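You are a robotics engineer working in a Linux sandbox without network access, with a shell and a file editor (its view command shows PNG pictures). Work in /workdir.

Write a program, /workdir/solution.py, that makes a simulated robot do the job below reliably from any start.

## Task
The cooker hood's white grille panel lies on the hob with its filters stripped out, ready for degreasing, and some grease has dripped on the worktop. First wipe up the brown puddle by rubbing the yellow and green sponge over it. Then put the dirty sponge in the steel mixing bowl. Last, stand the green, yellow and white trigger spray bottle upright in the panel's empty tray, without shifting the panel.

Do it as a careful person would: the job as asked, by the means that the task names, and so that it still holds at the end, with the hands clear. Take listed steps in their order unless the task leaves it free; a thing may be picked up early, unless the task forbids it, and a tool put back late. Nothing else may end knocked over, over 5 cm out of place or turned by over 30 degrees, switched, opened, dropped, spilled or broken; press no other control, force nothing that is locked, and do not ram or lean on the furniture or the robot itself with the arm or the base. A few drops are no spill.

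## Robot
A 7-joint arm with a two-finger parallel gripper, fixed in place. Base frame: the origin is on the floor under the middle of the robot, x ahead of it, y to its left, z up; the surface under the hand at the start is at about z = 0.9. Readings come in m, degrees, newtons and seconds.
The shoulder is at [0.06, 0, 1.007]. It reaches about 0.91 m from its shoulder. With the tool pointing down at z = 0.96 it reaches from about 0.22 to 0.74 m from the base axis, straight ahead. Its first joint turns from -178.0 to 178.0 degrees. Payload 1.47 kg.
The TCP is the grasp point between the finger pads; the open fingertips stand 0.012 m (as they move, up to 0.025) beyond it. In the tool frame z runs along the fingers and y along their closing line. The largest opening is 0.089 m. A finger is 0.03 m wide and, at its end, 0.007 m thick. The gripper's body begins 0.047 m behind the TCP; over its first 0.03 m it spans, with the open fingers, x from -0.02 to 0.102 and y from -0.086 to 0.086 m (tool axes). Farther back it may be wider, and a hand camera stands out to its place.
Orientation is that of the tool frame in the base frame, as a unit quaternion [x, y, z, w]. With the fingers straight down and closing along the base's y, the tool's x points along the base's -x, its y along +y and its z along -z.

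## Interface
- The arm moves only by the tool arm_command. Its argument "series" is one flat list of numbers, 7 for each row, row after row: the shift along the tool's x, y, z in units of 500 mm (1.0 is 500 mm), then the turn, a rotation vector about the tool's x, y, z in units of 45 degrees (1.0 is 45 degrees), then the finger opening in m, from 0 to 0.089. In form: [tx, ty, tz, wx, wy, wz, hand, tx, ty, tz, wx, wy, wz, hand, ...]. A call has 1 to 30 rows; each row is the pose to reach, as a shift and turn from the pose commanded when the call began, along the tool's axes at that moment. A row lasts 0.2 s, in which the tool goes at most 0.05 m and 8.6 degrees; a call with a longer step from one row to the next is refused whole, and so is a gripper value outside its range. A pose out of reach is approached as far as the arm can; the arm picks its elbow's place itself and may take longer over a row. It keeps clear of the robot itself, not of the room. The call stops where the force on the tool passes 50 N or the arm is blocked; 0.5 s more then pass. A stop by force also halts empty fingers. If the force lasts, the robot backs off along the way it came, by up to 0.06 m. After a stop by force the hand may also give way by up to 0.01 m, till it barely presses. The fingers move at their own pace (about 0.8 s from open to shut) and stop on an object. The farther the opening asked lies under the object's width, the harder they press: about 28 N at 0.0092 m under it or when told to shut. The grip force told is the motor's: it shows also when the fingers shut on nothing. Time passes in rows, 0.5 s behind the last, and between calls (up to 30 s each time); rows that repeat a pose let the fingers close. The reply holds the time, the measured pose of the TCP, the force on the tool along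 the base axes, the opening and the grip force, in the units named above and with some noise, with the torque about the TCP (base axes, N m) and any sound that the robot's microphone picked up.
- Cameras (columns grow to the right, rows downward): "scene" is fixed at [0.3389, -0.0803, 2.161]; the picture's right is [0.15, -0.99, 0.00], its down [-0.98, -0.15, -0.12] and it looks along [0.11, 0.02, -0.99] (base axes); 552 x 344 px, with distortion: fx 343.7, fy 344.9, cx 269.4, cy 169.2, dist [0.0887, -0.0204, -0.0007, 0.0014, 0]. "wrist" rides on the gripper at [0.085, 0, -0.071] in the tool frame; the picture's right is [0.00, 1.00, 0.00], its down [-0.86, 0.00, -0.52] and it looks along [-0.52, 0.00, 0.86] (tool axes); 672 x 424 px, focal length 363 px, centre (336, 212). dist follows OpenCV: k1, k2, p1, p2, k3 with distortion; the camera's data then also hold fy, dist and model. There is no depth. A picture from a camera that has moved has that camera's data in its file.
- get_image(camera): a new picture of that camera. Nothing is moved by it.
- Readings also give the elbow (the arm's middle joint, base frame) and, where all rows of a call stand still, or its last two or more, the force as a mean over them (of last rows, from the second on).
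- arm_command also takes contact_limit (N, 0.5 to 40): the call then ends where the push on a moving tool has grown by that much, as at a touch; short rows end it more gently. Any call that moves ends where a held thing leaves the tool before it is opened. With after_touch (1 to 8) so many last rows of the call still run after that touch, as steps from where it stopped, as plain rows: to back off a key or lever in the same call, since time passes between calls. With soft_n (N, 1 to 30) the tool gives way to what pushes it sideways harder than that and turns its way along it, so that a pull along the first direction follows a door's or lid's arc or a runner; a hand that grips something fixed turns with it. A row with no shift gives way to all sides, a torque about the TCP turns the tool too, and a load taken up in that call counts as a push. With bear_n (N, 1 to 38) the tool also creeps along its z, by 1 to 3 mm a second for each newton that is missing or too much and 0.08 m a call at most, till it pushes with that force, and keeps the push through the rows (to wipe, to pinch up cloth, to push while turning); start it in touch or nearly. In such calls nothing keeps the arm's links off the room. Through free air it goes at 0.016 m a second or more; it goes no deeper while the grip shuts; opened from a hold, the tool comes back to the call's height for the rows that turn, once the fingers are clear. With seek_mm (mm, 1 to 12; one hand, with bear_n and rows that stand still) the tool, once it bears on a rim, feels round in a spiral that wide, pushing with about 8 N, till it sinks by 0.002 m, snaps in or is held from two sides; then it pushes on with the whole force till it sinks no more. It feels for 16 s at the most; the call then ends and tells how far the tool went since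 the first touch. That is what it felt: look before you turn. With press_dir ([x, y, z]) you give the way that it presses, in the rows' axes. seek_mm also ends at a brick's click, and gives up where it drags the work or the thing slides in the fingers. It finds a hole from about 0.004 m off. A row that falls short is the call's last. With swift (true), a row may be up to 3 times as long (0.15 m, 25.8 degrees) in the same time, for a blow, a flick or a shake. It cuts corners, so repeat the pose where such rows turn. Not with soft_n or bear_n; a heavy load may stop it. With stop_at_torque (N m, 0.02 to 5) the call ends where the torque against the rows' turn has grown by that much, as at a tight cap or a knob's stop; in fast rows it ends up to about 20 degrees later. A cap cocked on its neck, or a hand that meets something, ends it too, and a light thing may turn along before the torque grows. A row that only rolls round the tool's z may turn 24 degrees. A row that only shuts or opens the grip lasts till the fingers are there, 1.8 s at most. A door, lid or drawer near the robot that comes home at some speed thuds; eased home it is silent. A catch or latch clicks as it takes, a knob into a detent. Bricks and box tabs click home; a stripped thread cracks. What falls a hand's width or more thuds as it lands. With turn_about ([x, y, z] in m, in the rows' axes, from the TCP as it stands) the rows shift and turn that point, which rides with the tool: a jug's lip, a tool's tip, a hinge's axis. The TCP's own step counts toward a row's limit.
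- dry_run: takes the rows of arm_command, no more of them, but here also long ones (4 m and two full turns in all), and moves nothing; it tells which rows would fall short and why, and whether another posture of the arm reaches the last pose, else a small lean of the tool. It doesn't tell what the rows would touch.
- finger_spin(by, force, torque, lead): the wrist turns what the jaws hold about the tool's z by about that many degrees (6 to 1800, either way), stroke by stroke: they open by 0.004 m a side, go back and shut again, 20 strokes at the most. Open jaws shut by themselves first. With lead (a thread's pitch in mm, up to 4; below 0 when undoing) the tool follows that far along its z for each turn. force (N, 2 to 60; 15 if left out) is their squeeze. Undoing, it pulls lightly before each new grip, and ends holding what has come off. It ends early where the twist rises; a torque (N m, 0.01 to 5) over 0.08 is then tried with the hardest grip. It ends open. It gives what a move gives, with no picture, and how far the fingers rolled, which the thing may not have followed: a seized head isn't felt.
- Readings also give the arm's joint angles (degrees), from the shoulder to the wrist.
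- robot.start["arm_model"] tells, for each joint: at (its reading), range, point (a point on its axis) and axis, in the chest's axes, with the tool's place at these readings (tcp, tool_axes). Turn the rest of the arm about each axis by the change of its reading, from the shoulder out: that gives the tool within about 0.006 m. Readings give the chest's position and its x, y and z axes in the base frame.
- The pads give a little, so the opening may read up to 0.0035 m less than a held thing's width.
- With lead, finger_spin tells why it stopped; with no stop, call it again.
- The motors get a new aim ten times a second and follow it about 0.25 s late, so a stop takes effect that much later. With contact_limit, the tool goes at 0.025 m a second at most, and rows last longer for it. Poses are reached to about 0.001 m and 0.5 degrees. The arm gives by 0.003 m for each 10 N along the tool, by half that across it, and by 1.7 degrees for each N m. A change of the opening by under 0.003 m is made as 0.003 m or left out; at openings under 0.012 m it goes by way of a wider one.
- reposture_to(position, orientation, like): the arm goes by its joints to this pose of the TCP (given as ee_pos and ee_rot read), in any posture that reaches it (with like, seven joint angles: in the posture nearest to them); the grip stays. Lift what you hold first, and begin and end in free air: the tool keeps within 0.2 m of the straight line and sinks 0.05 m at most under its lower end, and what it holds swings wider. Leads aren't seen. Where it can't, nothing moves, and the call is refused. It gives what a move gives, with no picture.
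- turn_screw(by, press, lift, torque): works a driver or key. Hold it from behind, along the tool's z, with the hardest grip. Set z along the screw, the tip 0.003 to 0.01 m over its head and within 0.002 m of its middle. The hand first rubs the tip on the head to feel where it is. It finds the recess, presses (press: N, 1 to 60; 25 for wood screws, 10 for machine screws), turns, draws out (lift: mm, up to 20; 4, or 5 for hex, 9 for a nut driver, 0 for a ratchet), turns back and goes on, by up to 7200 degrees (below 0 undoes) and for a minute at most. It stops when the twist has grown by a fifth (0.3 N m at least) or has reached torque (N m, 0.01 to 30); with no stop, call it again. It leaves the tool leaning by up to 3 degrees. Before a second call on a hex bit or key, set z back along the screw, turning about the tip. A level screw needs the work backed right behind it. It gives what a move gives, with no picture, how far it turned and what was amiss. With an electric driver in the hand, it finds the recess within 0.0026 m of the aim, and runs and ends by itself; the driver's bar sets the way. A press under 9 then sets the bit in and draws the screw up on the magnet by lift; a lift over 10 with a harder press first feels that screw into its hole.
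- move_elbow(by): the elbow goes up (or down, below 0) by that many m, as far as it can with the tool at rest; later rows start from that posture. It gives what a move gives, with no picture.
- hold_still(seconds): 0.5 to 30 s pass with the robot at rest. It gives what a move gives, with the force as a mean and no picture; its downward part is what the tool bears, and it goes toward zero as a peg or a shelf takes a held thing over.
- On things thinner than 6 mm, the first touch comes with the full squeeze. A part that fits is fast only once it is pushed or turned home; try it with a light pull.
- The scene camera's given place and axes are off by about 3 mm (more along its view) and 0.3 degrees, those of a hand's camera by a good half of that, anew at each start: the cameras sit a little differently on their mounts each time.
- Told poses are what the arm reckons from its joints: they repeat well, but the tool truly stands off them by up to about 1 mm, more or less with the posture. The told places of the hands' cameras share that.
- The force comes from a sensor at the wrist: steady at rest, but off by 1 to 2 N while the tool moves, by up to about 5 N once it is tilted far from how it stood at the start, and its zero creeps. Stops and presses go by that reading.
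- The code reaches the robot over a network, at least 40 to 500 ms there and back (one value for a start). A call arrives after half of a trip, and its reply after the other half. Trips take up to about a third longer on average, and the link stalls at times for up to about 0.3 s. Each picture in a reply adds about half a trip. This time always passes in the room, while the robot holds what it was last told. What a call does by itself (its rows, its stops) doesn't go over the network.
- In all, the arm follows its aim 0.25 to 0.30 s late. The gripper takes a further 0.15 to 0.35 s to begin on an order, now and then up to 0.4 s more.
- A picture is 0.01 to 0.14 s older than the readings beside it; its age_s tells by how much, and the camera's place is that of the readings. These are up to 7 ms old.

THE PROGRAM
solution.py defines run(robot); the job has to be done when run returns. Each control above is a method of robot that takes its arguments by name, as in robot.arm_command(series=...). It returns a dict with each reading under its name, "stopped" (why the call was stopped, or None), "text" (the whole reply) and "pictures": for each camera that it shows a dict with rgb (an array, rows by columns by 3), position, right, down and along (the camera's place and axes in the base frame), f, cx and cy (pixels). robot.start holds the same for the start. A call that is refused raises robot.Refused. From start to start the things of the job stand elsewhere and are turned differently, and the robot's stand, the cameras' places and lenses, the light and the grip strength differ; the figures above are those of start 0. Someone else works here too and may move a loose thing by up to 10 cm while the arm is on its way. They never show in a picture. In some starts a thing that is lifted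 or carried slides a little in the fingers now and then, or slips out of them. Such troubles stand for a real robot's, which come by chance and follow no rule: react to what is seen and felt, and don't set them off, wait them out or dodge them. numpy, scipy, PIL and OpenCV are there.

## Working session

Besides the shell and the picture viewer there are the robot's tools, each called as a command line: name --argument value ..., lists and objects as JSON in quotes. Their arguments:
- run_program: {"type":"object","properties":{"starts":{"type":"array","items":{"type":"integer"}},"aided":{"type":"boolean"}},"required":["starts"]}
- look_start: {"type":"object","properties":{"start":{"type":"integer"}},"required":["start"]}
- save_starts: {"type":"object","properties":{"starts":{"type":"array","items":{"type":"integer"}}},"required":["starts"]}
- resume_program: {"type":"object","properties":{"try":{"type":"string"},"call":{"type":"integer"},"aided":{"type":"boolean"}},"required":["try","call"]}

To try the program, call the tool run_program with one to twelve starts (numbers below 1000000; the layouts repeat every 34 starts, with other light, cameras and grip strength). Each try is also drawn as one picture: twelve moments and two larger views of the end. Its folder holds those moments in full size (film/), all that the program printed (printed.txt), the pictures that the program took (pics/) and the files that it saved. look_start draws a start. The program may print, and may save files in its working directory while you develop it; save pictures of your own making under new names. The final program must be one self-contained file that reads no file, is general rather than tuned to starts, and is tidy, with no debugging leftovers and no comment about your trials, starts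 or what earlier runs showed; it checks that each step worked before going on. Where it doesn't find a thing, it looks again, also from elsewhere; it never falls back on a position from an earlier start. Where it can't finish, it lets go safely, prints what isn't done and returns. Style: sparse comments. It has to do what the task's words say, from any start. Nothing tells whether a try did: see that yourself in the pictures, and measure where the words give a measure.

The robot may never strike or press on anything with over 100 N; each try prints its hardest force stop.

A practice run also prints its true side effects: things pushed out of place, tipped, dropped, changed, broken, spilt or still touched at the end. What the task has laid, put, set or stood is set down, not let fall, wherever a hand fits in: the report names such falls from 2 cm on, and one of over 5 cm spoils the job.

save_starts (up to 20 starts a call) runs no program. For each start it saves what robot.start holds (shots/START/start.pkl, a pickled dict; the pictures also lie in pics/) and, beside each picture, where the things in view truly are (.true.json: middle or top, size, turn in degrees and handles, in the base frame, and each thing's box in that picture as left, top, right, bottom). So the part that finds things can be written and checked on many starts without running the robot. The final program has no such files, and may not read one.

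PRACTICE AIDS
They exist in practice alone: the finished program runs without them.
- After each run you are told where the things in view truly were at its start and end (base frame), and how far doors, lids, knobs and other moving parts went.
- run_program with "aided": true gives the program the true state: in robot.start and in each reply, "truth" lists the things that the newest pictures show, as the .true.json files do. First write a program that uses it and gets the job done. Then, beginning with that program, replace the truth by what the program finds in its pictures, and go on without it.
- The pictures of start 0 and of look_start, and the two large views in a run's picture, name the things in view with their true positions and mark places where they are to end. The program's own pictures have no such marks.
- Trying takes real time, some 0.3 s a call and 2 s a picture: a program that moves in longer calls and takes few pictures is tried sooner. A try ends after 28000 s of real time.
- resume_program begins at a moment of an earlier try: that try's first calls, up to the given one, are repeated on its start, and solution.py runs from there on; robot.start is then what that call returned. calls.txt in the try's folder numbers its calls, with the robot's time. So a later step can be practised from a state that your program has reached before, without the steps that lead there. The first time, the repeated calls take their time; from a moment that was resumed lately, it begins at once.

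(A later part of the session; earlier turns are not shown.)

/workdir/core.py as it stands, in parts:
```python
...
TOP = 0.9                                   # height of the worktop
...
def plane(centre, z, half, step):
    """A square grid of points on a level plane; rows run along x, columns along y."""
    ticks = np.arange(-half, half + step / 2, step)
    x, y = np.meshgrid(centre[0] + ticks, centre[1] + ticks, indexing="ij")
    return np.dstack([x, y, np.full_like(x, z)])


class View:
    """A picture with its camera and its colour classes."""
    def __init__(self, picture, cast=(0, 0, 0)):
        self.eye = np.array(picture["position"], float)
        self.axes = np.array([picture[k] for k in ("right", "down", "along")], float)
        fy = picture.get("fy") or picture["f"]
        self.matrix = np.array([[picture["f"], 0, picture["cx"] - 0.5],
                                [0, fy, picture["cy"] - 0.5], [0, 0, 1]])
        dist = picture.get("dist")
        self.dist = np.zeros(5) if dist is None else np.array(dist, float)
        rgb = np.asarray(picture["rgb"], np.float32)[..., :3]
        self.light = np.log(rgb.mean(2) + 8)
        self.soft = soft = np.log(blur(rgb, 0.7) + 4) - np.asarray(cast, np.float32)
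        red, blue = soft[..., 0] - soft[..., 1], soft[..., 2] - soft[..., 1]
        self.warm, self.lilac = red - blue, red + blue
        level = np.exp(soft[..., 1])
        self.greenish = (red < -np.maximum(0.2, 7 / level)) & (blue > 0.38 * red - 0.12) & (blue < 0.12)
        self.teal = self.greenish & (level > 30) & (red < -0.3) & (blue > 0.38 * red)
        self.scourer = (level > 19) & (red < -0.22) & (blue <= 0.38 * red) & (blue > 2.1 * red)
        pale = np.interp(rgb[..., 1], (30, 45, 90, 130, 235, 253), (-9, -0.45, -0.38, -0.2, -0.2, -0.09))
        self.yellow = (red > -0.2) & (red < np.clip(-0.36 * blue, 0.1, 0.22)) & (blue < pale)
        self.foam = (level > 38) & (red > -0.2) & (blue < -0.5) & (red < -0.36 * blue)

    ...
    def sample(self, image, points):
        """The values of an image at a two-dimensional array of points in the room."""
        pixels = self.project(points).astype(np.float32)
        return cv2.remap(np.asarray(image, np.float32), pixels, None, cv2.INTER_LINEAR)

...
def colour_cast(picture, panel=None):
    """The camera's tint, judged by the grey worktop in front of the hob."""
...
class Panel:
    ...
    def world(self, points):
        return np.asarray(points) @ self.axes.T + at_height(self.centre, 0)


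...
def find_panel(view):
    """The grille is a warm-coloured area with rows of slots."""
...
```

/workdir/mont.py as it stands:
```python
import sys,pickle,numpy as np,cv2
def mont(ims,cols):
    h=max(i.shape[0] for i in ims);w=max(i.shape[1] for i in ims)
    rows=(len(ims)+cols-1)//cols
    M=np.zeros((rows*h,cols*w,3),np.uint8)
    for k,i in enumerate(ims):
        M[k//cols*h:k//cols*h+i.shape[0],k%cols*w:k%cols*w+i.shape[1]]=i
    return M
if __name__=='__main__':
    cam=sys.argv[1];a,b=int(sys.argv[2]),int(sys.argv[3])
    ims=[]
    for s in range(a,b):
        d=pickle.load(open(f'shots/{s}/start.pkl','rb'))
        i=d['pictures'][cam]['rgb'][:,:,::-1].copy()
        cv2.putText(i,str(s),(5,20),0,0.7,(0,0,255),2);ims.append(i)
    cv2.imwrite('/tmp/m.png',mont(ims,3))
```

run_program --starts '[1024,1025,1026,1027,1028,1029,1030,1031,1032,1033,1034,1035]'

```text
start 1024: the program ran to its end; ended at 111 s after 54 calls; force stops 0; side effects: none; picture: runs/034_start1024/film.png
truly, at the start (base frame, m): sponge middle [0.493, 0.358, 0.916]; steel mixing bowl middle [0.419, -0.245, 0.962], turned 176.0 degrees; degreaser spray bottle middle [0.651, -0.544, 1.019], turned -103.0 degrees; grille panel tray top [0.81, 0.0, 0.947], turned -90.0 degrees
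truly, at the end (base frame, m): sponge middle [0.403, -0.25, 0.926]; steel mixing bowl middle [0.419, -0.245, 0.962], turned 176.0 degrees; degreaser spray bottle middle [0.8, 0.004, 1.067], turned -34.0 degrees; grille panel tray top [0.81, 0.0, 0.947], turned -90.0 degrees; spray trigger middle [0.78, 0.018, 1.153], turned to -0.0 degrees (shut 0.0, open 20.0); large burner cap middle [0.735, 0.135, 0.924], turned -90.0 degrees; small burner cap middle [0.735, -0.078, 0.924], turned -90.0 degrees; hood grille panel middle [0.832, 0.0, 0.998], turned -90.0 degrees; left pan support middle [0.85, 0.134, 0.925], turned -90.0 degrees; right pan support middle [0.848, -0.083, 0.925], turned -90.0 degrees; medium burner cap middle [0.96, 0.135, 0.924], turned -90.0 degrees; medium burner cap middle [0.96, -0.078, 0.924], turned -90.0 degrees; front right knob middle [0.743, -0.262, 0.92], turned to 0.0 degrees (shut 0.0, open 170.0); back left knob middle [0.821, -0.262, 0.92], turned to 0.0 degrees (shut 0.0, open 170.0); right slide bolt middle [1.039, 0.244, 1.038], slid to 0.0 (shut 0.0, open 0.012); back right knob middle [0.899, -0.262, 0.92], turned to 0.0 degrees (shut 0.0, open 170.0)
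truly, parts that move: top drawer unit drawer slides from 0 (shut) to 475 (open) mm: 0 at the start, 0 to 0 on the way, 0 at the end; oven mode dial turns from 0 (shut) to 270 (open) degrees: 0 at the start, 0 to 0 on the way, 0 at the end; second drawer unit drawer slides from 0 (shut) to 475 (open) mm: 0 at the start, 0 to 0 on the way, 0 at the end; spray trigger turns from 0 (shut) to 20 (open) degrees: -0 at the start, -0 to -0 on the way, -0 at the end; kitchen door turns from 0 (shut) to 90 (open) degrees: 90 at the start, 90 to 90 on the way, 90 at the end; front right knob turns from 0 (shut) to 170 (open) degrees: 0 at the start, 0 to 0 on the way, 0 at the end; back left knob turns from 0 (shut) to 170 (open) degrees: 0 at the start, 0 to 0 on the way, 0 at the end; back right knob turns from 0 (shut) to 170 (open) degrees: 0 at the start, 0 to 0 on the way, 0 at the end

start 1025: the program ran to its end; ended at 109 s after 55 calls; force stops 0; side effects: none; picture: runs/034_start1025/film.png
truly, at the start (base frame, m): sponge middle [0.363, 0.389, 0.916]; steel mixing bowl middle [0.452, -0.278, 0.962], turned 173.0 degrees; degreaser spray bottle middle [0.599, -0.486, 1.019], turned 103.0 degrees; grille panel tray top [0.81, 0.0, 0.947], turned -90.0 degrees; oven temperature dial middle [0.297, -0.198, 0.806], turned to 0.0 degrees (shut 0.0, open 260.0)
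truly, at the end (base frame, m): sponge middle [0.437, -0.269, 0.926]; steel mixing bowl middle [0.452, -0.278, 0.962], turned 173.0 degrees; degreaser spray bottle middle [0.817, -0.011, 1.067], turned 128.0 degrees; spray trigger middle [0.831, -0.03, 1.153], turned to -0.0 degrees (shut 0.0, open 20.0); hood grille panel middle [0.832, 0.0, 0.998], turned -90.0 degrees; right pan support middle [0.848, -0.083, 0.925], turned -90.0 degrees; large burner cap middle [0.735, 0.135, 0.924], turned -90.0 degrees; left pan support middle [0.85, 0.134, 0.925], turned -90.0 degrees; medium burner cap middle [0.96, -0.078, 0.924], turned -90.0 degrees; medium burner cap middle [0.96, 0.135, 0.924], turned -90.0 degrees; left slide bolt middle [1.039, -0.244, 1.038], slid to 0.0 (shut 0.0, open 0.012)
truly, parts that move: oven temperature dial turns from 0 (shut) to 260 (open) degrees: 0 at the start, 0 to 0 on the way, 0 at the end; oven mode dial turns from 0 (shut) to 270 (open) degrees: 0 at the start, 0 to 0 on the way, 0 at the end; top drawer unit drawer slides from 0 (shut) to 475 (open) mm: 0 at the start, 0 to 0 on the way, 0 at the end; second drawer unit drawer slides from 0 (shut) to 475 (open) mm: 0 at the start, 0 to 0 on the way, 0 at the end; oven door turns from 0 (shut) to 88 (open) degrees: -0 at the start, -0 to -0 on the way, -0 at the end; front left knob turns from 0 (shut) to 170 (open) degrees: 0 at the start, 0 to 0 on the way, 0 at the end; kitchen door turns from 0 (shut) to 90 (open) degrees: 90 at the start, 90 to 90 on the way, 90 at the end; front right knob turns from 0 (shut) to 170 (open) degrees: 0 at the start, 0 to 0 on the way, 0 at the end

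start 1026: the program ran to its end; ended at 108 s after 53 calls; force stops 0; side effects: none; picture: runs/034_start1026/film.png
truly, at the start (base frame, m): sponge middle [0.455, 0.23, 0.916]; steel mixing bowl middle [0.405, -0.231, 0.962], turned -92.0 degrees; degreaser spray bottle middle [0.821, -0.392, 1.019], turned -144.0 degrees; grille panel tray top [0.76, 0.0, 0.947], turned -90.0 degrees
truly, at the end (base frame, m): sponge middle [0.386, -0.219, 0.928]; steel mixing bowl middle [0.405, -0.231, 0.962], turned -92.0 degrees; degreaser spray bottle middle [0.764, 0.009, 1.067], turned -112.0 degrees; grille panel tray top [0.76, 0.0, 0.947], turned -90.0 degrees; spray trigger middle [0.773, 0.032, 1.153], turned to -0.0 degrees (shut 0.0, open 20.0); small burner cap middle [0.685, -0.078, 0.924], turned -90.0 degrees; large burner cap middle [0.685, 0.135, 0.924], turned -90.0 degrees; hood grille panel middle [0.782, 0.0, 0.998], turned -90.0 degrees; right pan support middle [0.798, -0.083, 0.925], turned -90.0 degrees; left pan support middle [0.8, 0.134, 0.925], turned -90.0 degrees; front left knob middle [0.615, -0.262, 0.92], turned to 0.0 degrees (shut 0.0, open 170.0); front right knob middle [0.693, -0.262, 0.92], turned to 0.0 degrees (shut 0.0, open 170.0); medium burner cap middle [0.91, -0.078, 0.924], turned -90.0 degrees; medium burner cap middle [0.91, 0.135, 0.924], turned -90.0 degrees; back left knob middle [0.771, -0.262, 0.92], turned to 0.0 degrees (shut 0.0, open 170.0); back right knob middle [0.849, -0.262, 0.92], turned to 0.0 degrees (shut 0.0, open 170.0)
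truly, parts that move: oven mode dial turns from 0 (shut) to 270 (open) degrees: 0 at the start, 0 to 0 on the way, 0 at the end; top drawer unit drawer slides from 0 (shut) to 475 (open) mm: 0 at the start, 0 to 0 on the way, 0 at the end; oven temperature dial turns from 0 (shut) to 260 (open) degrees: 0 at the start, 0 to 0 on the way, 0 at the end; front left knob turns from 0 (shut) to 170 (open) degrees: 0 at the start, 0 to 0 on the way, 0 at the end; front right knob turns from 0 (shut) to 170 (open) degrees: 0 at the start, 0 to 0 on the way, 0 at the end; oven door turns from 0 (shut) to 88 (open) degrees: -0 at the start, -0 to -0 on the way, -0 at the end; back left knob turns from 0 (shut) to 170 (open) degrees: 0 at the start, 0 to 0 on the way, 0 at the end; back right knob turns from 0 (shut) to 170 (open) degrees: 0 at the start, 0 to 0 on the way, 0 at the end

start 1027: the program ran to its end; ended at 128 s after 63 calls; force stops 0; side effects: none; picture: runs/034_start1027/film.png
truly, at the start (base frame, m): sponge middle [0.567, 0.092, 0.917]; steel mixing bowl middle [0.437, -0.157, 0.962], turned 98.0 degrees; degreaser spray bottle middle [0.67, -0.554, 1.019], turned -152.0 degrees; grille panel tray top [0.81, 0.0, 0.947], turned -90.0 degrees; oven mode dial middle [0.297, 0.142, 0.806], turned to 0.0 degrees (shut 0.0, open 270.0)
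truly, at the end (base frame, m): sponge middle [0.417, -0.159, 0.927]; steel mixing bowl middle [0.437, -0.157, 0.962], turned 98.0 degrees; degreaser spray bottle middle [0.801, 0.014, 1.067], turned -86.0 degrees; grille panel tray top [0.81, 0.0, 0.947], turned -90.0 degrees; spray trigger middle [0.799, 0.038, 1.153], turned to -0.0 degrees (shut 0.0, open 20.0); large burner cap middle [0.735, 0.135, 0.924], turned -90.0 degrees; small burner cap middle [0.735, -0.078, 0.924], turned -90.0 degrees; hood grille panel middle [0.832, 0.0, 0.998], turned -90.0 degrees; left pan support middle [0.85, 0.134, 0.925], turned -90.0 degrees; right pan support middle [0.848, -0.083, 0.925], turned -90.0 degrees; medium burner cap middle [0.96, 0.135, 0.924], turned -90.0 degrees; medium burner cap middle [0.96, -0.078, 0.924], turned -90.0 degrees; back left knob middle [0.821, -0.262, 0.92], turned to 0.0 degrees (shut 0.0, open 170.0); back right knob middle [0.899, -0.262, 0.92], turned to 0.0 degrees (shut 0.0, open 170.0); right slide bolt middle [1.039, 0.244, 1.038], slid to 0.0 (shut 0.0, open 0.012)
truly, parts that move: oven mode dial turns from 0 (shut) to 270 (open) degrees: 0 at the start, 0 to 0 on the way, 0 at the end; oven temperature dial turns from 0 (shut) to 260 (open) degrees: 0 at the start, 0 to 0 on the way, 0 at the end; front right knob turns from 0 (shut) to 170 (open) degrees: 0 at the start, 0 to 0 on the way, 0 at the end; kitchen door turns from 0 (shut) to 90 (open) degrees: 90 at the start, 90 to 90 on the way, 90 at the end; spray trigger turns from 0 (shut) to 20 (open) degrees: -0 at the start, -0 to -0 on the way, -0 at the end; back left knob turns from 0 (shut) to 170 (open) degrees: 0 at the start, 0 to 0 on the way, 0 at the end; back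 right knob turns from 0 (shut) to 170 (open) degrees: 0 at the start, 0 to 0 on the way, 0 at the end; left slide bolt slides from 0 (shut) to 12 (open) mm: 0 at the start, 0 to 0 on the way, -0 at the end

start 1028: the program ran to its end; ended at 101 s after 55 calls; force stops 0; side effects: none; picture: runs/034_start1028/film.png
truly, at the start (base frame, m): sponge middle [0.332, 0.402, 0.916]; steel mixing bowl middle [0.389, -0.321, 0.962], turned 0.0 degrees; degreaser spray bottle middle [0.602, -0.423, 1.019], turned 138.0 degrees; grille panel tray top [0.76, 0.0, 0.947], turned -90.0 degrees; small burner cap middle [0.685, -0.078, 0.924], turned -90.0 degrees; large burner cap middle [0.685, 0.135, 0.924], turned -90.0 degrees
truly, at the end (base frame, m): sponge middle [0.383, -0.317, 0.921]; steel mixing bowl middle [0.389, -0.321, 0.962], turned 0.0 degrees; degreaser spray bottle middle [0.765, 0.014, 1.067], turned -162.0 degrees; spray trigger middle [0.788, 0.021, 1.153], turned to -0.0 degrees (shut 0.0, open 20.0); large burner cap middle [0.685, 0.135, 0.924], turned -90.0 degrees; hood grille panel middle [0.782, 0.0, 0.998], turned -90.0 degrees; small burner cap middle [0.685, -0.078, 0.924], turned -90.0 degrees; left pan support middle [0.8, 0.134, 0.925], turned -90.0 degrees; right pan support middle [0.798, -0.083, 0.925], turned -90.0 degrees; medium burner cap middle [0.91, 0.135, 0.924], turned -90.0 degrees; medium burner cap middle [0.91, -0.078, 0.924], turned -90.0 degrees; back left knob middle [0.771, -0.262, 0.92], turned to 0.0 degrees (shut 0.0, open 170.0); right slide bolt middle [0.989, 0.244, 1.038], slid to 0.0 (shut 0.0, open 0.012); back right knob middle [0.849, -0.262, 0.92], turned to 0.0 degrees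 (shut 0.0, open 170.0)
truly, parts that move: top drawer unit drawer slides from 0 (shut) to 475 (open) mm: 0 at the start, 0 to 0 on the way, 0 at the end; oven mode dial turns from 0 (shut) to 270 (open) degrees: 0 at the start, 0 to 0 on the way, 0 at the end; oven temperature dial turns from 0 (shut) to 260 (open) degrees: 0 at the start, 0 to 0 on the way, 0 at the end; spray trigger turns from 0 (shut) to 20 (open) degrees: -0 at the start, -0 to -0 on the way, -0 at the end; kitchen door turns from 0 (shut) to 90 (open) degrees: 90 at the start, 90 to 90 on the way, 90 at the end; left slide bolt slides from 0 (shut) to 12 (open) mm: 0 at the start, 0 to 0 on the way, 0 at the end; back left knob turns from 0 (shut) to 170 (open) degrees: 0 at the start, 0 to 0 on the way, 0 at the end; right slide bolt slides from 0 (shut) to 12 (open) mm: 0 at the start, 0 to 0 on the way, 0 at the end

start 1029: the program ran to its end; ended at 104 s after 55 calls; force stops 0; side effects: none; picture: runs/034_start1029/film.png
truly, at the start (base frame, m): sponge middle [0.39, 0.278, 0.916]; steel mixing bowl middle [0.432, -0.27, 0.962], turned -172.0 degrees; degreaser spray bottle middle [0.804, -0.407, 1.019], turned 99.0 degrees; grille panel tray top [0.81, 0.0, 0.947], turned -90.0 degrees
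truly, at the end (base frame, m): sponge middle [0.421, -0.264, 0.924]; steel mixing bowl middle [0.432, -0.27, 0.962], turned -172.0 degrees; degreaser spray bottle middle [0.821, -0.013, 1.067], turned 135.0 degrees; grille panel tray top [0.81, 0.0, 0.947], turned -90.0 degrees; spray trigger middle [0.838, -0.03, 1.153], turned to -0.0 degrees (shut 0.0, open 20.0); small burner cap middle [0.735, -0.078, 0.924], turned -90.0 degrees; hood grille panel middle [0.832, 0.0, 0.998], turned -90.0 degrees; large burner cap middle [0.735, 0.135, 0.924], turned -90.0 degrees; right pan support middle [0.848, -0.083, 0.925], turned -90.0 degrees; left pan support middle [0.85, 0.134, 0.925], turned -90.0 degrees; front left knob middle [0.665, -0.262, 0.92], turned to 0.0 degrees (shut 0.0, open 170.0); front right knob middle [0.743, -0.262, 0.92], turned to 0.0 degrees (shut 0.0, open 170.0); medium burner cap middle [0.96, -0.078, 0.924], turned -90.0 degrees; back left knob middle [0.821, -0.262, 0.92], turned to 0.0 degrees (shut 0.0, open 170.0); medium burner cap middle [0.96, 0.135, 0.924], turned -90.0 degrees; back right knob middle [0.899, -0.262, 0.92], turned to 0.0 degrees (shut 0.0, open 170.0)
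truly, parts that move: oven mode dial turns from 0 (shut) to 270 (open) degrees: 0 at the start, 0 to 0 on the way, 0 at the end; top drawer unit drawer slides from 0 (shut) to 475 (open) mm: 0 at the start, 0 to 0 on the way, 0 at the end; front left knob turns from 0 (shut) to 170 (open) degrees: 0 at the start, 0 to 0 on the way, 0 at the end; front right knob turns from 0 (shut) to 170 (open) degrees: 0 at the start, 0 to 0 on the way, 0 at the end; oven door turns from 0 (shut) to 88 (open) degrees: -0 at the start, -0 to -0 on the way, -0 at the end; back left knob turns from 0 (shut) to 170 (open) degrees: 0 at the start, 0 to 0 on the way, 0 at the end; back right knob turns from 0 (shut) to 170 (open) degrees: 0 at the start, 0 to 0 on the way, 0 at the end; kitchen door turns from 0 (shut) to 90 (open) degrees: 90 at the start, 90 to 90 on the way, 90 at the end

start 1030: the program ran to its end; ended at 117 s after 55 calls; force stops 0; side effects: none; picture: runs/034_start1030/film.png
truly, at the start (base frame, m): sponge middle [0.499, 0.362, 0.916]; steel mixing bowl middle [0.419, -0.202, 0.962], turned 92.0 degrees; degreaser spray bottle middle [0.673, -0.545, 1.019], turned 61.0 degrees; grille panel tray top [0.81, -0.05, 0.947], turned -90.0 degrees; oven temperature dial middle [0.297, -0.248, 0.806], turned to 0.0 degrees (shut 0.0, open 260.0); front left knob middle [0.665, -0.312, 0.92], turned to 0.0 degrees (shut 0.0, open 170.0)
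truly, at the end (base frame, m): sponge middle [0.404, -0.213, 0.927]; steel mixing bowl middle [0.419, -0.202, 0.962], turned 92.0 degrees; degreaser spray bottle middle [0.803, -0.064, 1.067], turned 83.0 degrees; grille panel tray top [0.81, -0.05, 0.947], turned -90.0 degrees; spray trigger middle [0.801, -0.088, 1.153], turned to -0.0 degrees (shut 0.0, open 20.0); small burner cap middle [0.735, -0.128, 0.924], turned -90.0 degrees; hood grille panel middle [0.832, -0.05, 0.998], turned -90.0 degrees; right pan support middle [0.849, -0.133, 0.925], turned -90.0 degrees; large burner cap middle [0.735, 0.085, 0.924], turned -90.0 degrees; left pan support middle [0.85, 0.084, 0.925], turned -90.0 degrees; medium burner cap middle [0.96, -0.128, 0.924], turned -90.0 degrees; back right knob middle [0.899, -0.312, 0.92], turned to 0.0 degrees (shut 0.0, open 170.0); medium burner cap middle [0.96, 0.085, 0.924], turned -90.0 degrees; left slide bolt middle [1.039, -0.294, 1.038], slid to 0.0 (shut 0.0, open 0.012)
truly, parts that move: oven temperature dial turns from 0 (shut) to 260 (open) degrees: 0 at the start, 0 to 0 on the way, 0 at the end; front left knob turns from 0 (shut) to 170 (open) degrees: 0 at the start, 0 to 0 on the way, 0 at the end; oven mode dial turns from 0 (shut) to 270 (open) degrees: 0 at the start, 0 to 0 on the way, 0 at the end; kitchen door turns from 0 (shut) to 90 (open) degrees: 90 at the start, 90 to 90 on the way, 90 at the end; spray trigger turns from 0 (shut) to 20 (open) degrees: -0 at the start, -0 to -0 on the way, -0 at the end; front right knob turns from 0 (shut) to 170 (open) degrees: 0 at the start, 0 to 0 on the way, 0 at the end; back left knob turns from 0 (shut) to 170 (open) degrees: 0 at the start, 0 to 0 on the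 way, 0 at the end; back right knob turns from 0 (shut) to 170 (open) degrees: 0 at the start, 0 to 0 on the way, 0 at the end

start 1031: the program ran to its end; ended at 103 s after 53 calls; force stops 0; side effects: none; picture: runs/034_start1031/film.png
truly, at the start (base frame, m): sponge middle [0.44, 0.221, 0.916]; steel mixing bowl middle [0.388, -0.217, 0.962], turned -85.0 degrees; degreaser spray bottle middle [0.761, -0.38, 1.019], turned -161.0 degrees; grille panel tray top [0.76, 0.0, 0.947], turned -90.0 degrees
truly, at the end (base frame, m): sponge middle [0.371, -0.223, 0.926]; steel mixing bowl middle [0.388, -0.217, 0.962], turned -85.0 degrees; degreaser spray bottle middle [0.759, 0.004, 1.067], turned -157.0 degrees; grille panel tray top [0.76, 0.0, 0.947], turned -90.0 degrees; small burner cap middle [0.685, -0.078, 0.924], turned -90.0 degrees; hood grille panel middle [0.782, 0.0, 0.998], turned -90.0 degrees; right pan support middle [0.798, -0.083, 0.925], turned -90.0 degrees; large burner cap middle [0.685, 0.135, 0.924], turned -90.0 degrees; left pan support middle [0.8, 0.134, 0.925], turned -90.0 degrees; medium burner cap middle [0.91, -0.078, 0.924], turned -90.0 degrees; medium burner cap middle [0.91, 0.135, 0.924], turned -90.0 degrees; left slide bolt middle [0.989, -0.244, 1.038], slid to 0.0 (shut 0.0, open 0.012)
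truly, parts that move: oven mode dial turns from 0 (shut) to 270 (open) degrees: 0 at the start, 0 to 0 on the way, 0 at the end; oven temperature dial turns from 0 (shut) to 260 (open) degrees: 0 at the start, 0 to 0 on the way, 0 at the end; kitchen door turns from 0 (shut) to 90 (open) degrees: 90 at the start, 90 to 90 on the way, 90 at the end; front left knob turns from 0 (shut) to 170 (open) degrees: 0 at the start, 0 to 0 on the way, 0 at the end; front right knob turns from 0 (shut) to 170 (open) degrees: 0 at the start, 0 to 0 on the way, 0 at the end; back left knob turns from 0 (shut) to 170 (open) degrees: 0 at the start, 0 to 0 on the way, 0 at the end; back right knob turns from 0 (shut) to 170 (open) degrees: 0 at the start, 0 to 0 on the way, 0 at the end; left slide bolt slides from 0 (shut) to 12 (open) mm: 0 at the start, 0 to 0 on the way, 0 at the end

start 1032: the program ran to its end; ended at 124 s after 63 calls; force stops 0; side effects: none; picture: runs/034_start1032/film.png
truly, at the start (base frame, m): sponge middle [0.53, 0.683, 0.916]; steel mixing bowl middle [0.44, 0.078, 0.962], turned 162.0 degrees; degreaser spray bottle middle [0.825, -0.317, 1.019], turned 89.0 degrees; grille panel tray top [0.81, 0.25, 0.947], turned -90.0 degrees; front left knob middle [0.665, -0.012, 0.92], turned to 0.0 degrees (shut 0.0, open 170.0)
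truly, at the end (base frame, m): steel mixing bowl middle [0.44, 0.078, 0.962], turned 162.0 degrees; degreaser spray bottle middle [0.802, 0.234, 1.067], turned 120.0 degrees; grille panel tray top [0.81, 0.25, 0.947], turned -90.0 degrees; spray trigger middle [0.814, 0.213, 1.153], turned to -0.0 degrees (shut 0.0, open 20.0); large burner cap middle [0.735, 0.385, 0.924], turned -90.0 degrees; hood grille panel middle [0.832, 0.25, 0.998], turned -90.0 degrees; right pan support middle [0.849, 0.167, 0.925], turned -90.0 degrees; left pan support middle [0.85, 0.384, 0.925], turned -90.0 degrees; medium burner cap middle [0.96, 0.172, 0.924], turned -90.0 degrees; back left knob middle [0.821, -0.012, 0.92], turned to 0.0 degrees (shut 0.0, open 170.0); medium burner cap middle [0.96, 0.385, 0.924], turned -90.0 degrees; back right knob middle [0.899, -0.012, 0.92], turned to 0.0 degrees (shut 0.0, open 170.0); left slide bolt middle [1.039, 0.006, 1.038], slid to 0.0 (shut 0.0, open 0.012); right slide bolt middle [1.039, 0.494, 1.038], slid to 0.0 (shut 0.0, open 0.012)
truly, parts that move: front left knob turns from 0 (shut) to 170 (open) degrees: 0 at the start, 0 to 0 on the way, 0 at the end; top drawer unit drawer slides from 0 (shut) to 475 (open) mm: 0 at the start, 0 to 0 on the way, 0 at the end; oven mode dial turns from 0 (shut) to 270 (open) degrees: 0 at the start, 0 to 0 on the way, 0 at the end; kitchen door turns from 0 (shut) to 90 (open) degrees: 90 at the start, 90 to 90 on the way, 90 at the end; spray trigger turns from 0 (shut) to 20 (open) degrees: -0 at the start, -0 to -0 on the way, -0 at the end; left slide bolt slides from 0 (shut) to 12 (open) mm: 0 at the start, 0 to 0 on the way, 0 at the end; back right knob turns from 0 (shut)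 to 170 (open) degrees: 0 at the start, 0 to 0 on the way, 0 at the end; back left knob turns from 0 (shut) to 170 (open) degrees: 0 at the start, 0 to 0 on the way, 0 at the end

start 1033: the program ran to its end; ended at 131 s after 67 calls; force stops 0; side effects: none; picture: runs/034_start1033/film.png
truly, at the start (base frame, m): sponge middle [0.47, 0.304, 0.916]; steel mixing bowl middle [0.41, -0.18, 0.962], turned -90.0 degrees; degreaser spray bottle middle [0.713, -0.527, 1.019], turned 45.0 degrees; grille panel tray top [0.76, 0.0, 0.947], turned -90.0 degrees; small burner cap middle [0.685, -0.078, 0.924], turned -90.0 degrees; large burner cap middle [0.685, 0.135, 0.924], turned -90.0 degrees
truly, at the end (base frame, m): sponge middle [0.399, -0.185, 0.923]; steel mixing bowl middle [0.41, -0.18, 0.962], turned -90.0 degrees; degreaser spray bottle middle [0.766, -0.01, 1.067], turned 93.0 degrees; grille panel tray top [0.76, 0.0, 0.947], turned -90.0 degrees; spray trigger middle [0.768, -0.034, 1.153], turned to -0.0 degrees (shut 0.0, open 20.0); small burner cap middle [0.685, -0.078, 0.924], turned -90.0 degrees; large burner cap middle [0.685, 0.135, 0.924], turned -90.0 degrees; hood grille panel middle [0.782, 0.0, 0.998], turned -90.0 degrees; right pan support middle [0.798, -0.083, 0.925], turned -90.0 degrees; left pan support middle [0.8, 0.134, 0.925], turned -90.0 degrees; medium burner cap middle [0.91, -0.078, 0.924], turned -90.0 degrees; medium burner cap middle [0.91, 0.135, 0.924], turned -90.0 degrees; back left knob middle [0.771, -0.262, 0.92], turned to 0.0 degrees (shut 0.0, open 170.0); back right knob middle [0.849, -0.262, 0.92], turned to 0.0 degrees (shut 0.0, open 170.0); right slide bolt middle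 [0.989, 0.244, 1.038], slid to 0.0 (shut 0.0, open 0.012); left slide bolt middle [0.989, -0.244, 1.038], slid to -0.0 (shut 0.0, open 0.012)
truly, parts that move: oven mode dial turns from 0 (shut) to 270 (open) degrees: 0 at the start, 0 to 0 on the way, 0 at the end; oven temperature dial turns from 0 (shut) to 260 (open) degrees: 0 at the start, 0 to 0 on the way, 0 at the end; kitchen door turns from 0 (shut) to 90 (open) degrees: 90 at the start, 90 to 90 on the way, 90 at the end; spray trigger turns from 0 (shut) to 20 (open) degrees: -0 at the start, -0 to -0 on the way, -0 at the end; back left knob turns from 0 (shut) to 170 (open) degrees: 0 at the start, 0 to 0 on the way, 0 at the end; back right knob turns from 0 (shut) to 170 (open) degrees: 0 at the start, 0 to 0 on the way, 0 at the end; left slide bolt slides from 0 (shut) to 12 (open) mm: 0 at the start, 0 to 0 on the way, -0 at the end; right slide bolt slides from 0 (shut) to 12 (open) mm: 0 at the start, 0 to 0 on the way, 0 at the end

start 1034: the program ran to its end; ended at 110 s after 53 calls; force stops 0; side effects: none; picture: runs/034_start1034/film.png
truly, at the start (base frame, m): sponge middle [0.325, 0.302, 0.916]; steel mixing bowl middle [0.381, -0.278, 0.962], turned 5.0 degrees; degreaser spray bottle middle [0.619, -0.581, 1.019], turned -56.0 degrees; grille panel tray top [0.76, -0.05, 0.947], turned -90.0 degrees; hood light switch middle [0.621, -0.024, 1.627], slid to 0.02 (shut 0.0, open 0.02); fan speed slider middle [0.621, -0.05, 1.627], slid to 0.0 (shut 0.0, open 0.045)
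truly, at the end (base frame, m): sponge middle [0.374, -0.281, 0.921]; steel mixing bowl middle [0.381, -0.278, 0.962], turned 5.0 degrees; degreaser spray bottle middle [0.756, -0.052, 1.067], turned 6.0 degrees; grille panel tray top [0.76, -0.05, 0.947], turned -90.0 degrees; spray trigger middle [0.732, -0.054, 1.153], turned to -0.0 degrees (shut 0.0, open 20.0); small burner cap middle [0.685, -0.128, 0.924], turned -90.0 degrees; hood grille panel middle [0.782, -0.05, 0.998], turned -90.0 degrees; left pan support middle [0.8, 0.084, 0.925], turned -90.0 degrees; right pan support middle [0.798, -0.133, 0.925], turned -90.0 degrees; medium burner cap middle [0.91, 0.085, 0.924], turned -90.0 degrees; medium burner cap middle [0.91, -0.128, 0.924], turned -90.0 degrees; front right knob middle [0.693, -0.312, 0.92], turned to 0.0 degrees (shut 0.0, open 170.0); back left knob middle [0.771, -0.312, 0.92], turned to 0.0 degrees (shut 0.0, open 170.0); right slide bolt middle [0.989, 0.194, 1.038], slid to 0.0 (shut 0.0, open 0.012); back right knob middle [0.849, -0.312, 0.92], turned to 0.0 degrees (shut 0.0, open 170.0)
truly, parts that move: hood light switch slides from 0 (shut) to 20 (open) mm: 20 at the start, 20 to 20 on the way, 20 at the end; fan speed slider slides from 0 (shut) to 45 (open) mm: 0 at the start, 0 to 0 on the way, 0 at the end; oven mode dial turns from 0 (shut) to 270 (open) degrees: 0 at the start, 0 to 0 on the way, 0 at the end; top drawer unit drawer slides from 0 (shut) to 475 (open) mm: 0 at the start, 0 to 0 on the way, 0 at the end; second drawer unit drawer slides from 0 (shut) to 475 (open) mm: 0 at the start, 0 to 0 on the way, 0 at the end; oven temperature dial turns from 0 (shut) to 260 (open) degrees: 0 at the start, 0 to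 0 on the way, 0 at the end; spray trigger turns from 0 (shut) to 20 (open) degrees: -0 at the start, -0 to -0 on the way, -0 at the end; kitchen door turns from 0 (shut) to 90 (open) degrees: 90 at the start, 90 to 90 on the way, 90 at the end

start 1035: the program ran to its end; ended at 131 s after 55 calls; force stops 0; side effects: none; picture: runs/034_start1035/film.png
truly, at the start (base frame, m): sponge middle [0.492, 0.346, 0.916]; steel mixing bowl middle [0.405, -0.21, 0.962], turned -86.0 degrees; degreaser spray bottle middle [0.532, -0.575, 1.019], turned 155.0 degrees; grille panel tray top [0.76, 0.0, 0.947], turned -90.0 degrees; hood light switch middle [0.621, 0.026, 1.627], slid to 0.02 (shut 0.0, open 0.02)
truly, at the end (base frame, m): sponge middle [0.389, -0.217, 0.926]; steel mixing bowl middle [0.405, -0.21, 0.962], turned -86.0 degrees; degreaser spray bottle middle [0.756, 0.007, 1.067], turned -132.0 degrees; grille panel tray top [0.76, 0.0, 0.947], turned -90.0 degrees; spray trigger middle [0.772, 0.025, 1.153], turned to -0.0 degrees (shut 0.0, open 20.0); large burner cap middle [0.685, 0.135, 0.924], turned -90.0 degrees; small burner cap middle [0.685, -0.078, 0.924], turned -90.0 degrees; hood grille panel middle [0.782, 0.0, 0.998], turned -90.0 degrees; left pan support middle [0.8, 0.134, 0.925], turned -90.0 degrees; right pan support middle [0.798, -0.083, 0.925], turned -90.0 degrees; medium burner cap middle [0.91, 0.135, 0.924], turned -90.0 degrees; front left knob middle [0.615, -0.262, 0.92], turned to 0.0 degrees (shut 0.0, open 170.0); front right knob middle [0.693, -0.262, 0.92], turned to 0.0 degrees (shut 0.0, open 170.0); back left knob middle [0.771, -0.262, 0.92], turned to 0.0 degrees (shut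 0.0, open 170.0); right slide bolt middle [0.989, 0.244, 1.038], slid to 0.0 (shut 0.0, open 0.012); back right knob middle [0.849, -0.262, 0.92], turned to 0.0 degrees (shut 0.0, open 170.0)
truly, parts that move: hood light switch slides from 0 (shut) to 20 (open) mm: 20 at the start, 20 to 20 on the way, 20 at the end; top drawer unit drawer slides from 0 (shut) to 475 (open) mm: 0 at the start, 0 to 0 on the way, 0 at the end; oven mode dial turns from 0 (shut) to 270 (open) degrees: 0 at the start, 0 to 0 on the way, 0 at the end; second drawer unit drawer slides from 0 (shut) to 475 (open) mm: 0 at the start, 0 to 0 on the way, 0 at the end; front left knob turns from 0 (shut) to 170 (open) degrees: 0 at the start, 0 to 0 on the way, 0 at the end; oven temperature dial turns from 0 (shut) to 260 (open) degrees: 0 at the start, 0 to 0 on the way, 0 at the end; kitchen door turns from 0 (shut) to 90 (open) degrees: 90 at the start, 90 to 90 on the way, 90 at the end; spray trigger turns from 0 (shut) to 20 (open) degrees: -0 at the start, -0 to -0 on the way, -0 at the end
```

```bash
cd /workdir && ls runs/034_start1032/film runs/034_start1032/pics | tr '\n' ' '; cat runs/034_start*/printed.txt | head; cat mm.py
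```

```text
runs/034_start1032/film: 00_0s.png 01_7s.png 02_18s.png 03_31s.png 04_46s.png 05_56s.png 06_69s.png 07_73s.png 08_85s.png 09_98s.png 10_113s.png 11_124s.png  runs/034_start1032/pics: 000_scene.json 000_scene.png 000_wrist.json 000_wrist.png 001_scene.json 001_scene.png 002_scene.json 002_scene.png 004_wrist.json 004_wrist.png 012_scene.json 012_scene.png 013_scene.json 013_scene.png 015_wrist.json 015_wrist.png 018_wrist.json 018_wrist.png 026_scene.json 026_scene.png 027_wrist.json 027_wrist.png 043_scene.json 043_scene.png 044_wrist.json 044_wrist.png 045_scene.json 045_scene.png 047_scene.json 047_scene.png 052_wrist.json 052_wrist.png 053_scene.json 053_scene.png 054_scene.json 054_scene.png 055_scene.json 055_scene.png 058_wrist.json 058_wrist.png 060_wrist.json 060_wrist.png 064_wrist.json 064_wrist.png 068_wrist.json 068_wrist.png 072_wrist.json 072_wrist.png 078_scene.json 078_scene.png 079_wrist.json 079_wrist.png import sys,cv2
from mont import mont
cols=int(sys.argv[1])
ims=[]
for f in sys.argv[2:]:
    i=cv2.imread(f);cv2.putText(i,f.split('/')[-1][:-4],(5,15),0,0.5,(0,0,255),1);ims.append(i)
cv2.imwrite('/tmp/m.png',mont(ims,cols))
```

View /workdir/runs/034_start1032/film.png

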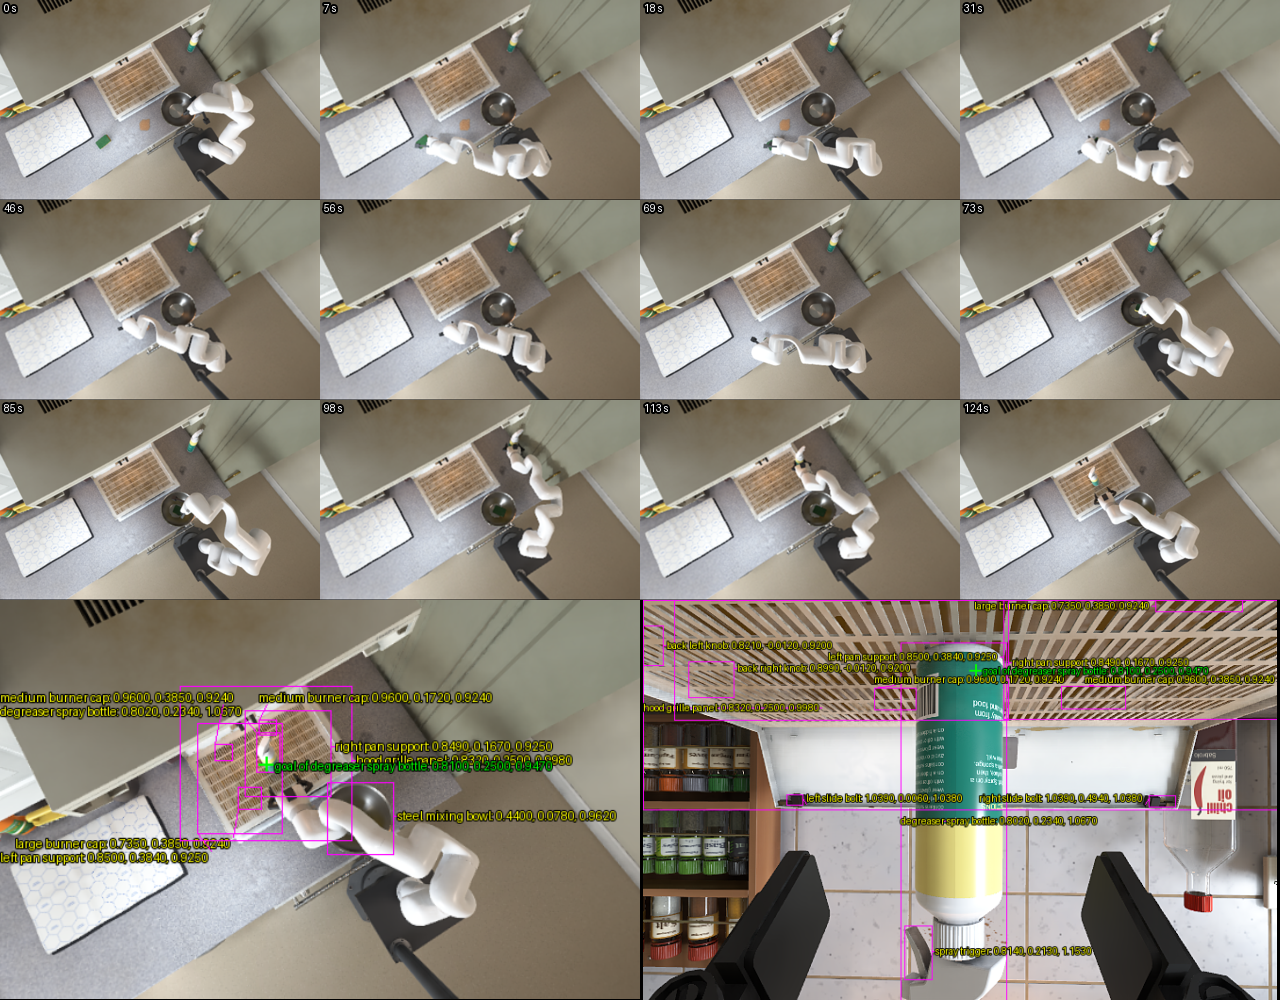

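```bash
cd /workdir && cat > chk.py <<'E'
import sys,glob,json,cv2,numpy as np
from core import *
def load(f):
    d=json.load(open(f[:-4]+'.json')); d['rgb']=cv2.imread(f)[...,::-1]; return d
tiles=[]
for run in sorted(glob.glob('runs/%s_start*'%sys.argv[1])):
    sc=sorted(glob.glob(run+'/pics/*_scene.png')); wr=sorted(glob.glob(run+'/pics/*_wrist.png'))
    P=None
    for f in sc:
        p=load(f); P=find_panel(View(p,colour_cast(p)))
        if P: break
    c=P.world([-.335,.1,TOP]); g=plane(c,TOP,0.1,0.0015)
    def crop(f):
        p=load(f); v=View(p); return v.sample(p['rgb'],g).astype(np.uint8)[::-1,::-1,::-1], v
    # wrist pictures that look straight down from 0.19 over the worktop
    ws=[f for f in wr if abs(load(f)['position'][2]-(TOP+0.19+0.071))<0.01 and load(f)['along'][2]<-0.8]
    t=np.hstack([crop(ws[0])[0],crop(ws[-1])[0],cv2.resize(cv2.imread(sorted(glob.glob(run+'/film/*'))[-2]),(214,134))])
    t=np.ascontiguousarray(t); cv2.putText(t,run.split('start')[1]+' n%d'%len(ws),(3,12),0,0.45,(0,0,255),1); tiles.append(t)
while len(tiles)%3: tiles.append(0*tiles[0])
cv2.imwrite('/tmp/m.png',np.vstack([np.hstack(tiles[i:i+3]) for i in range(0,len(tiles),3)]))
E
python3 - 034 < chk.py
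```

```text
(no output)
```

View /tmp/m.png

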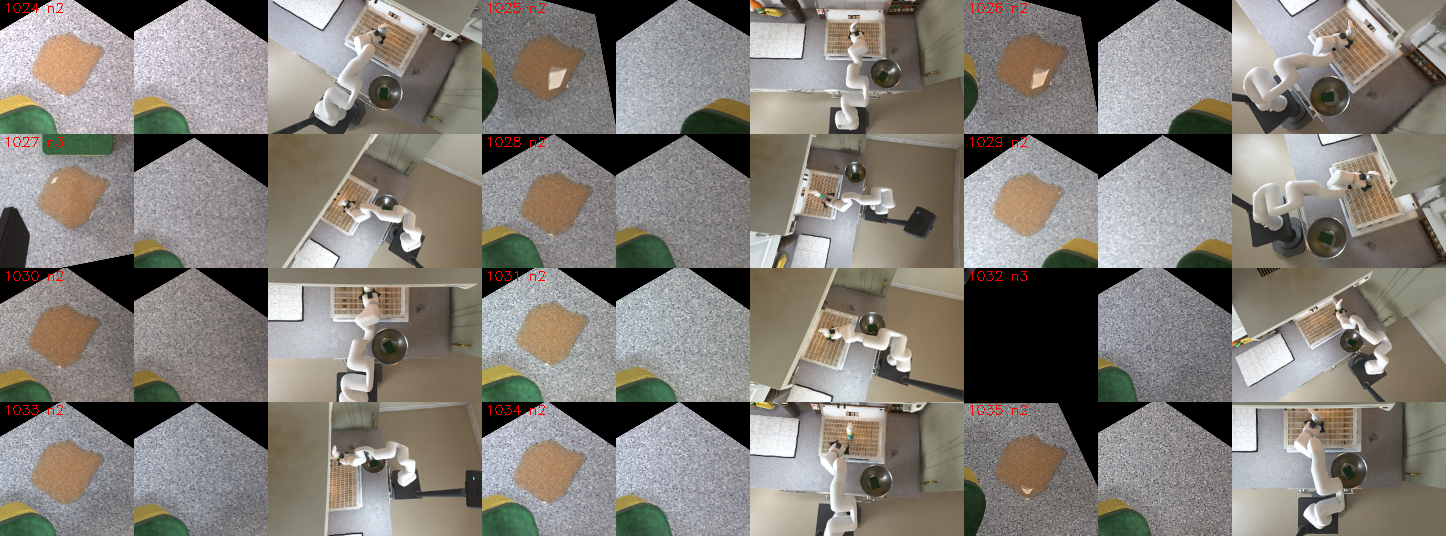

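```bash
cd /workdir && head -5 runs/034_start1033/calls.txt | cut -c1-220; echo; sed -n '40,200p' runs/034_start1033/calls.txt | cut -c1-150
```

```text
1 0.7 s get_image
2 1.1 s get_image
3 8.2 s arm_command
4 9.3 s arm_command
5 9.6 s get_image

40 94.7 s reposture_to
41 95.0 s get_image
42 97.3 s arm_command
43 97.6 s get_image
44 101.8 s arm_command
45 103.5 s arm_command
46 103.8 s get_image
47 105.3 s arm_command
48 107.5 s arm_command
49 107.8 s get_image
50 109.8 s arm_command
51 118.0 s arm_command
52 118.3 s get_image
53 119.7 s arm_command
54 123.3 s arm_command
55 125.9 s arm_command
56 127.5 s arm_command
57 130.1 s arm_command
58 130.3 s get_image
59 130.7 s get_image
```

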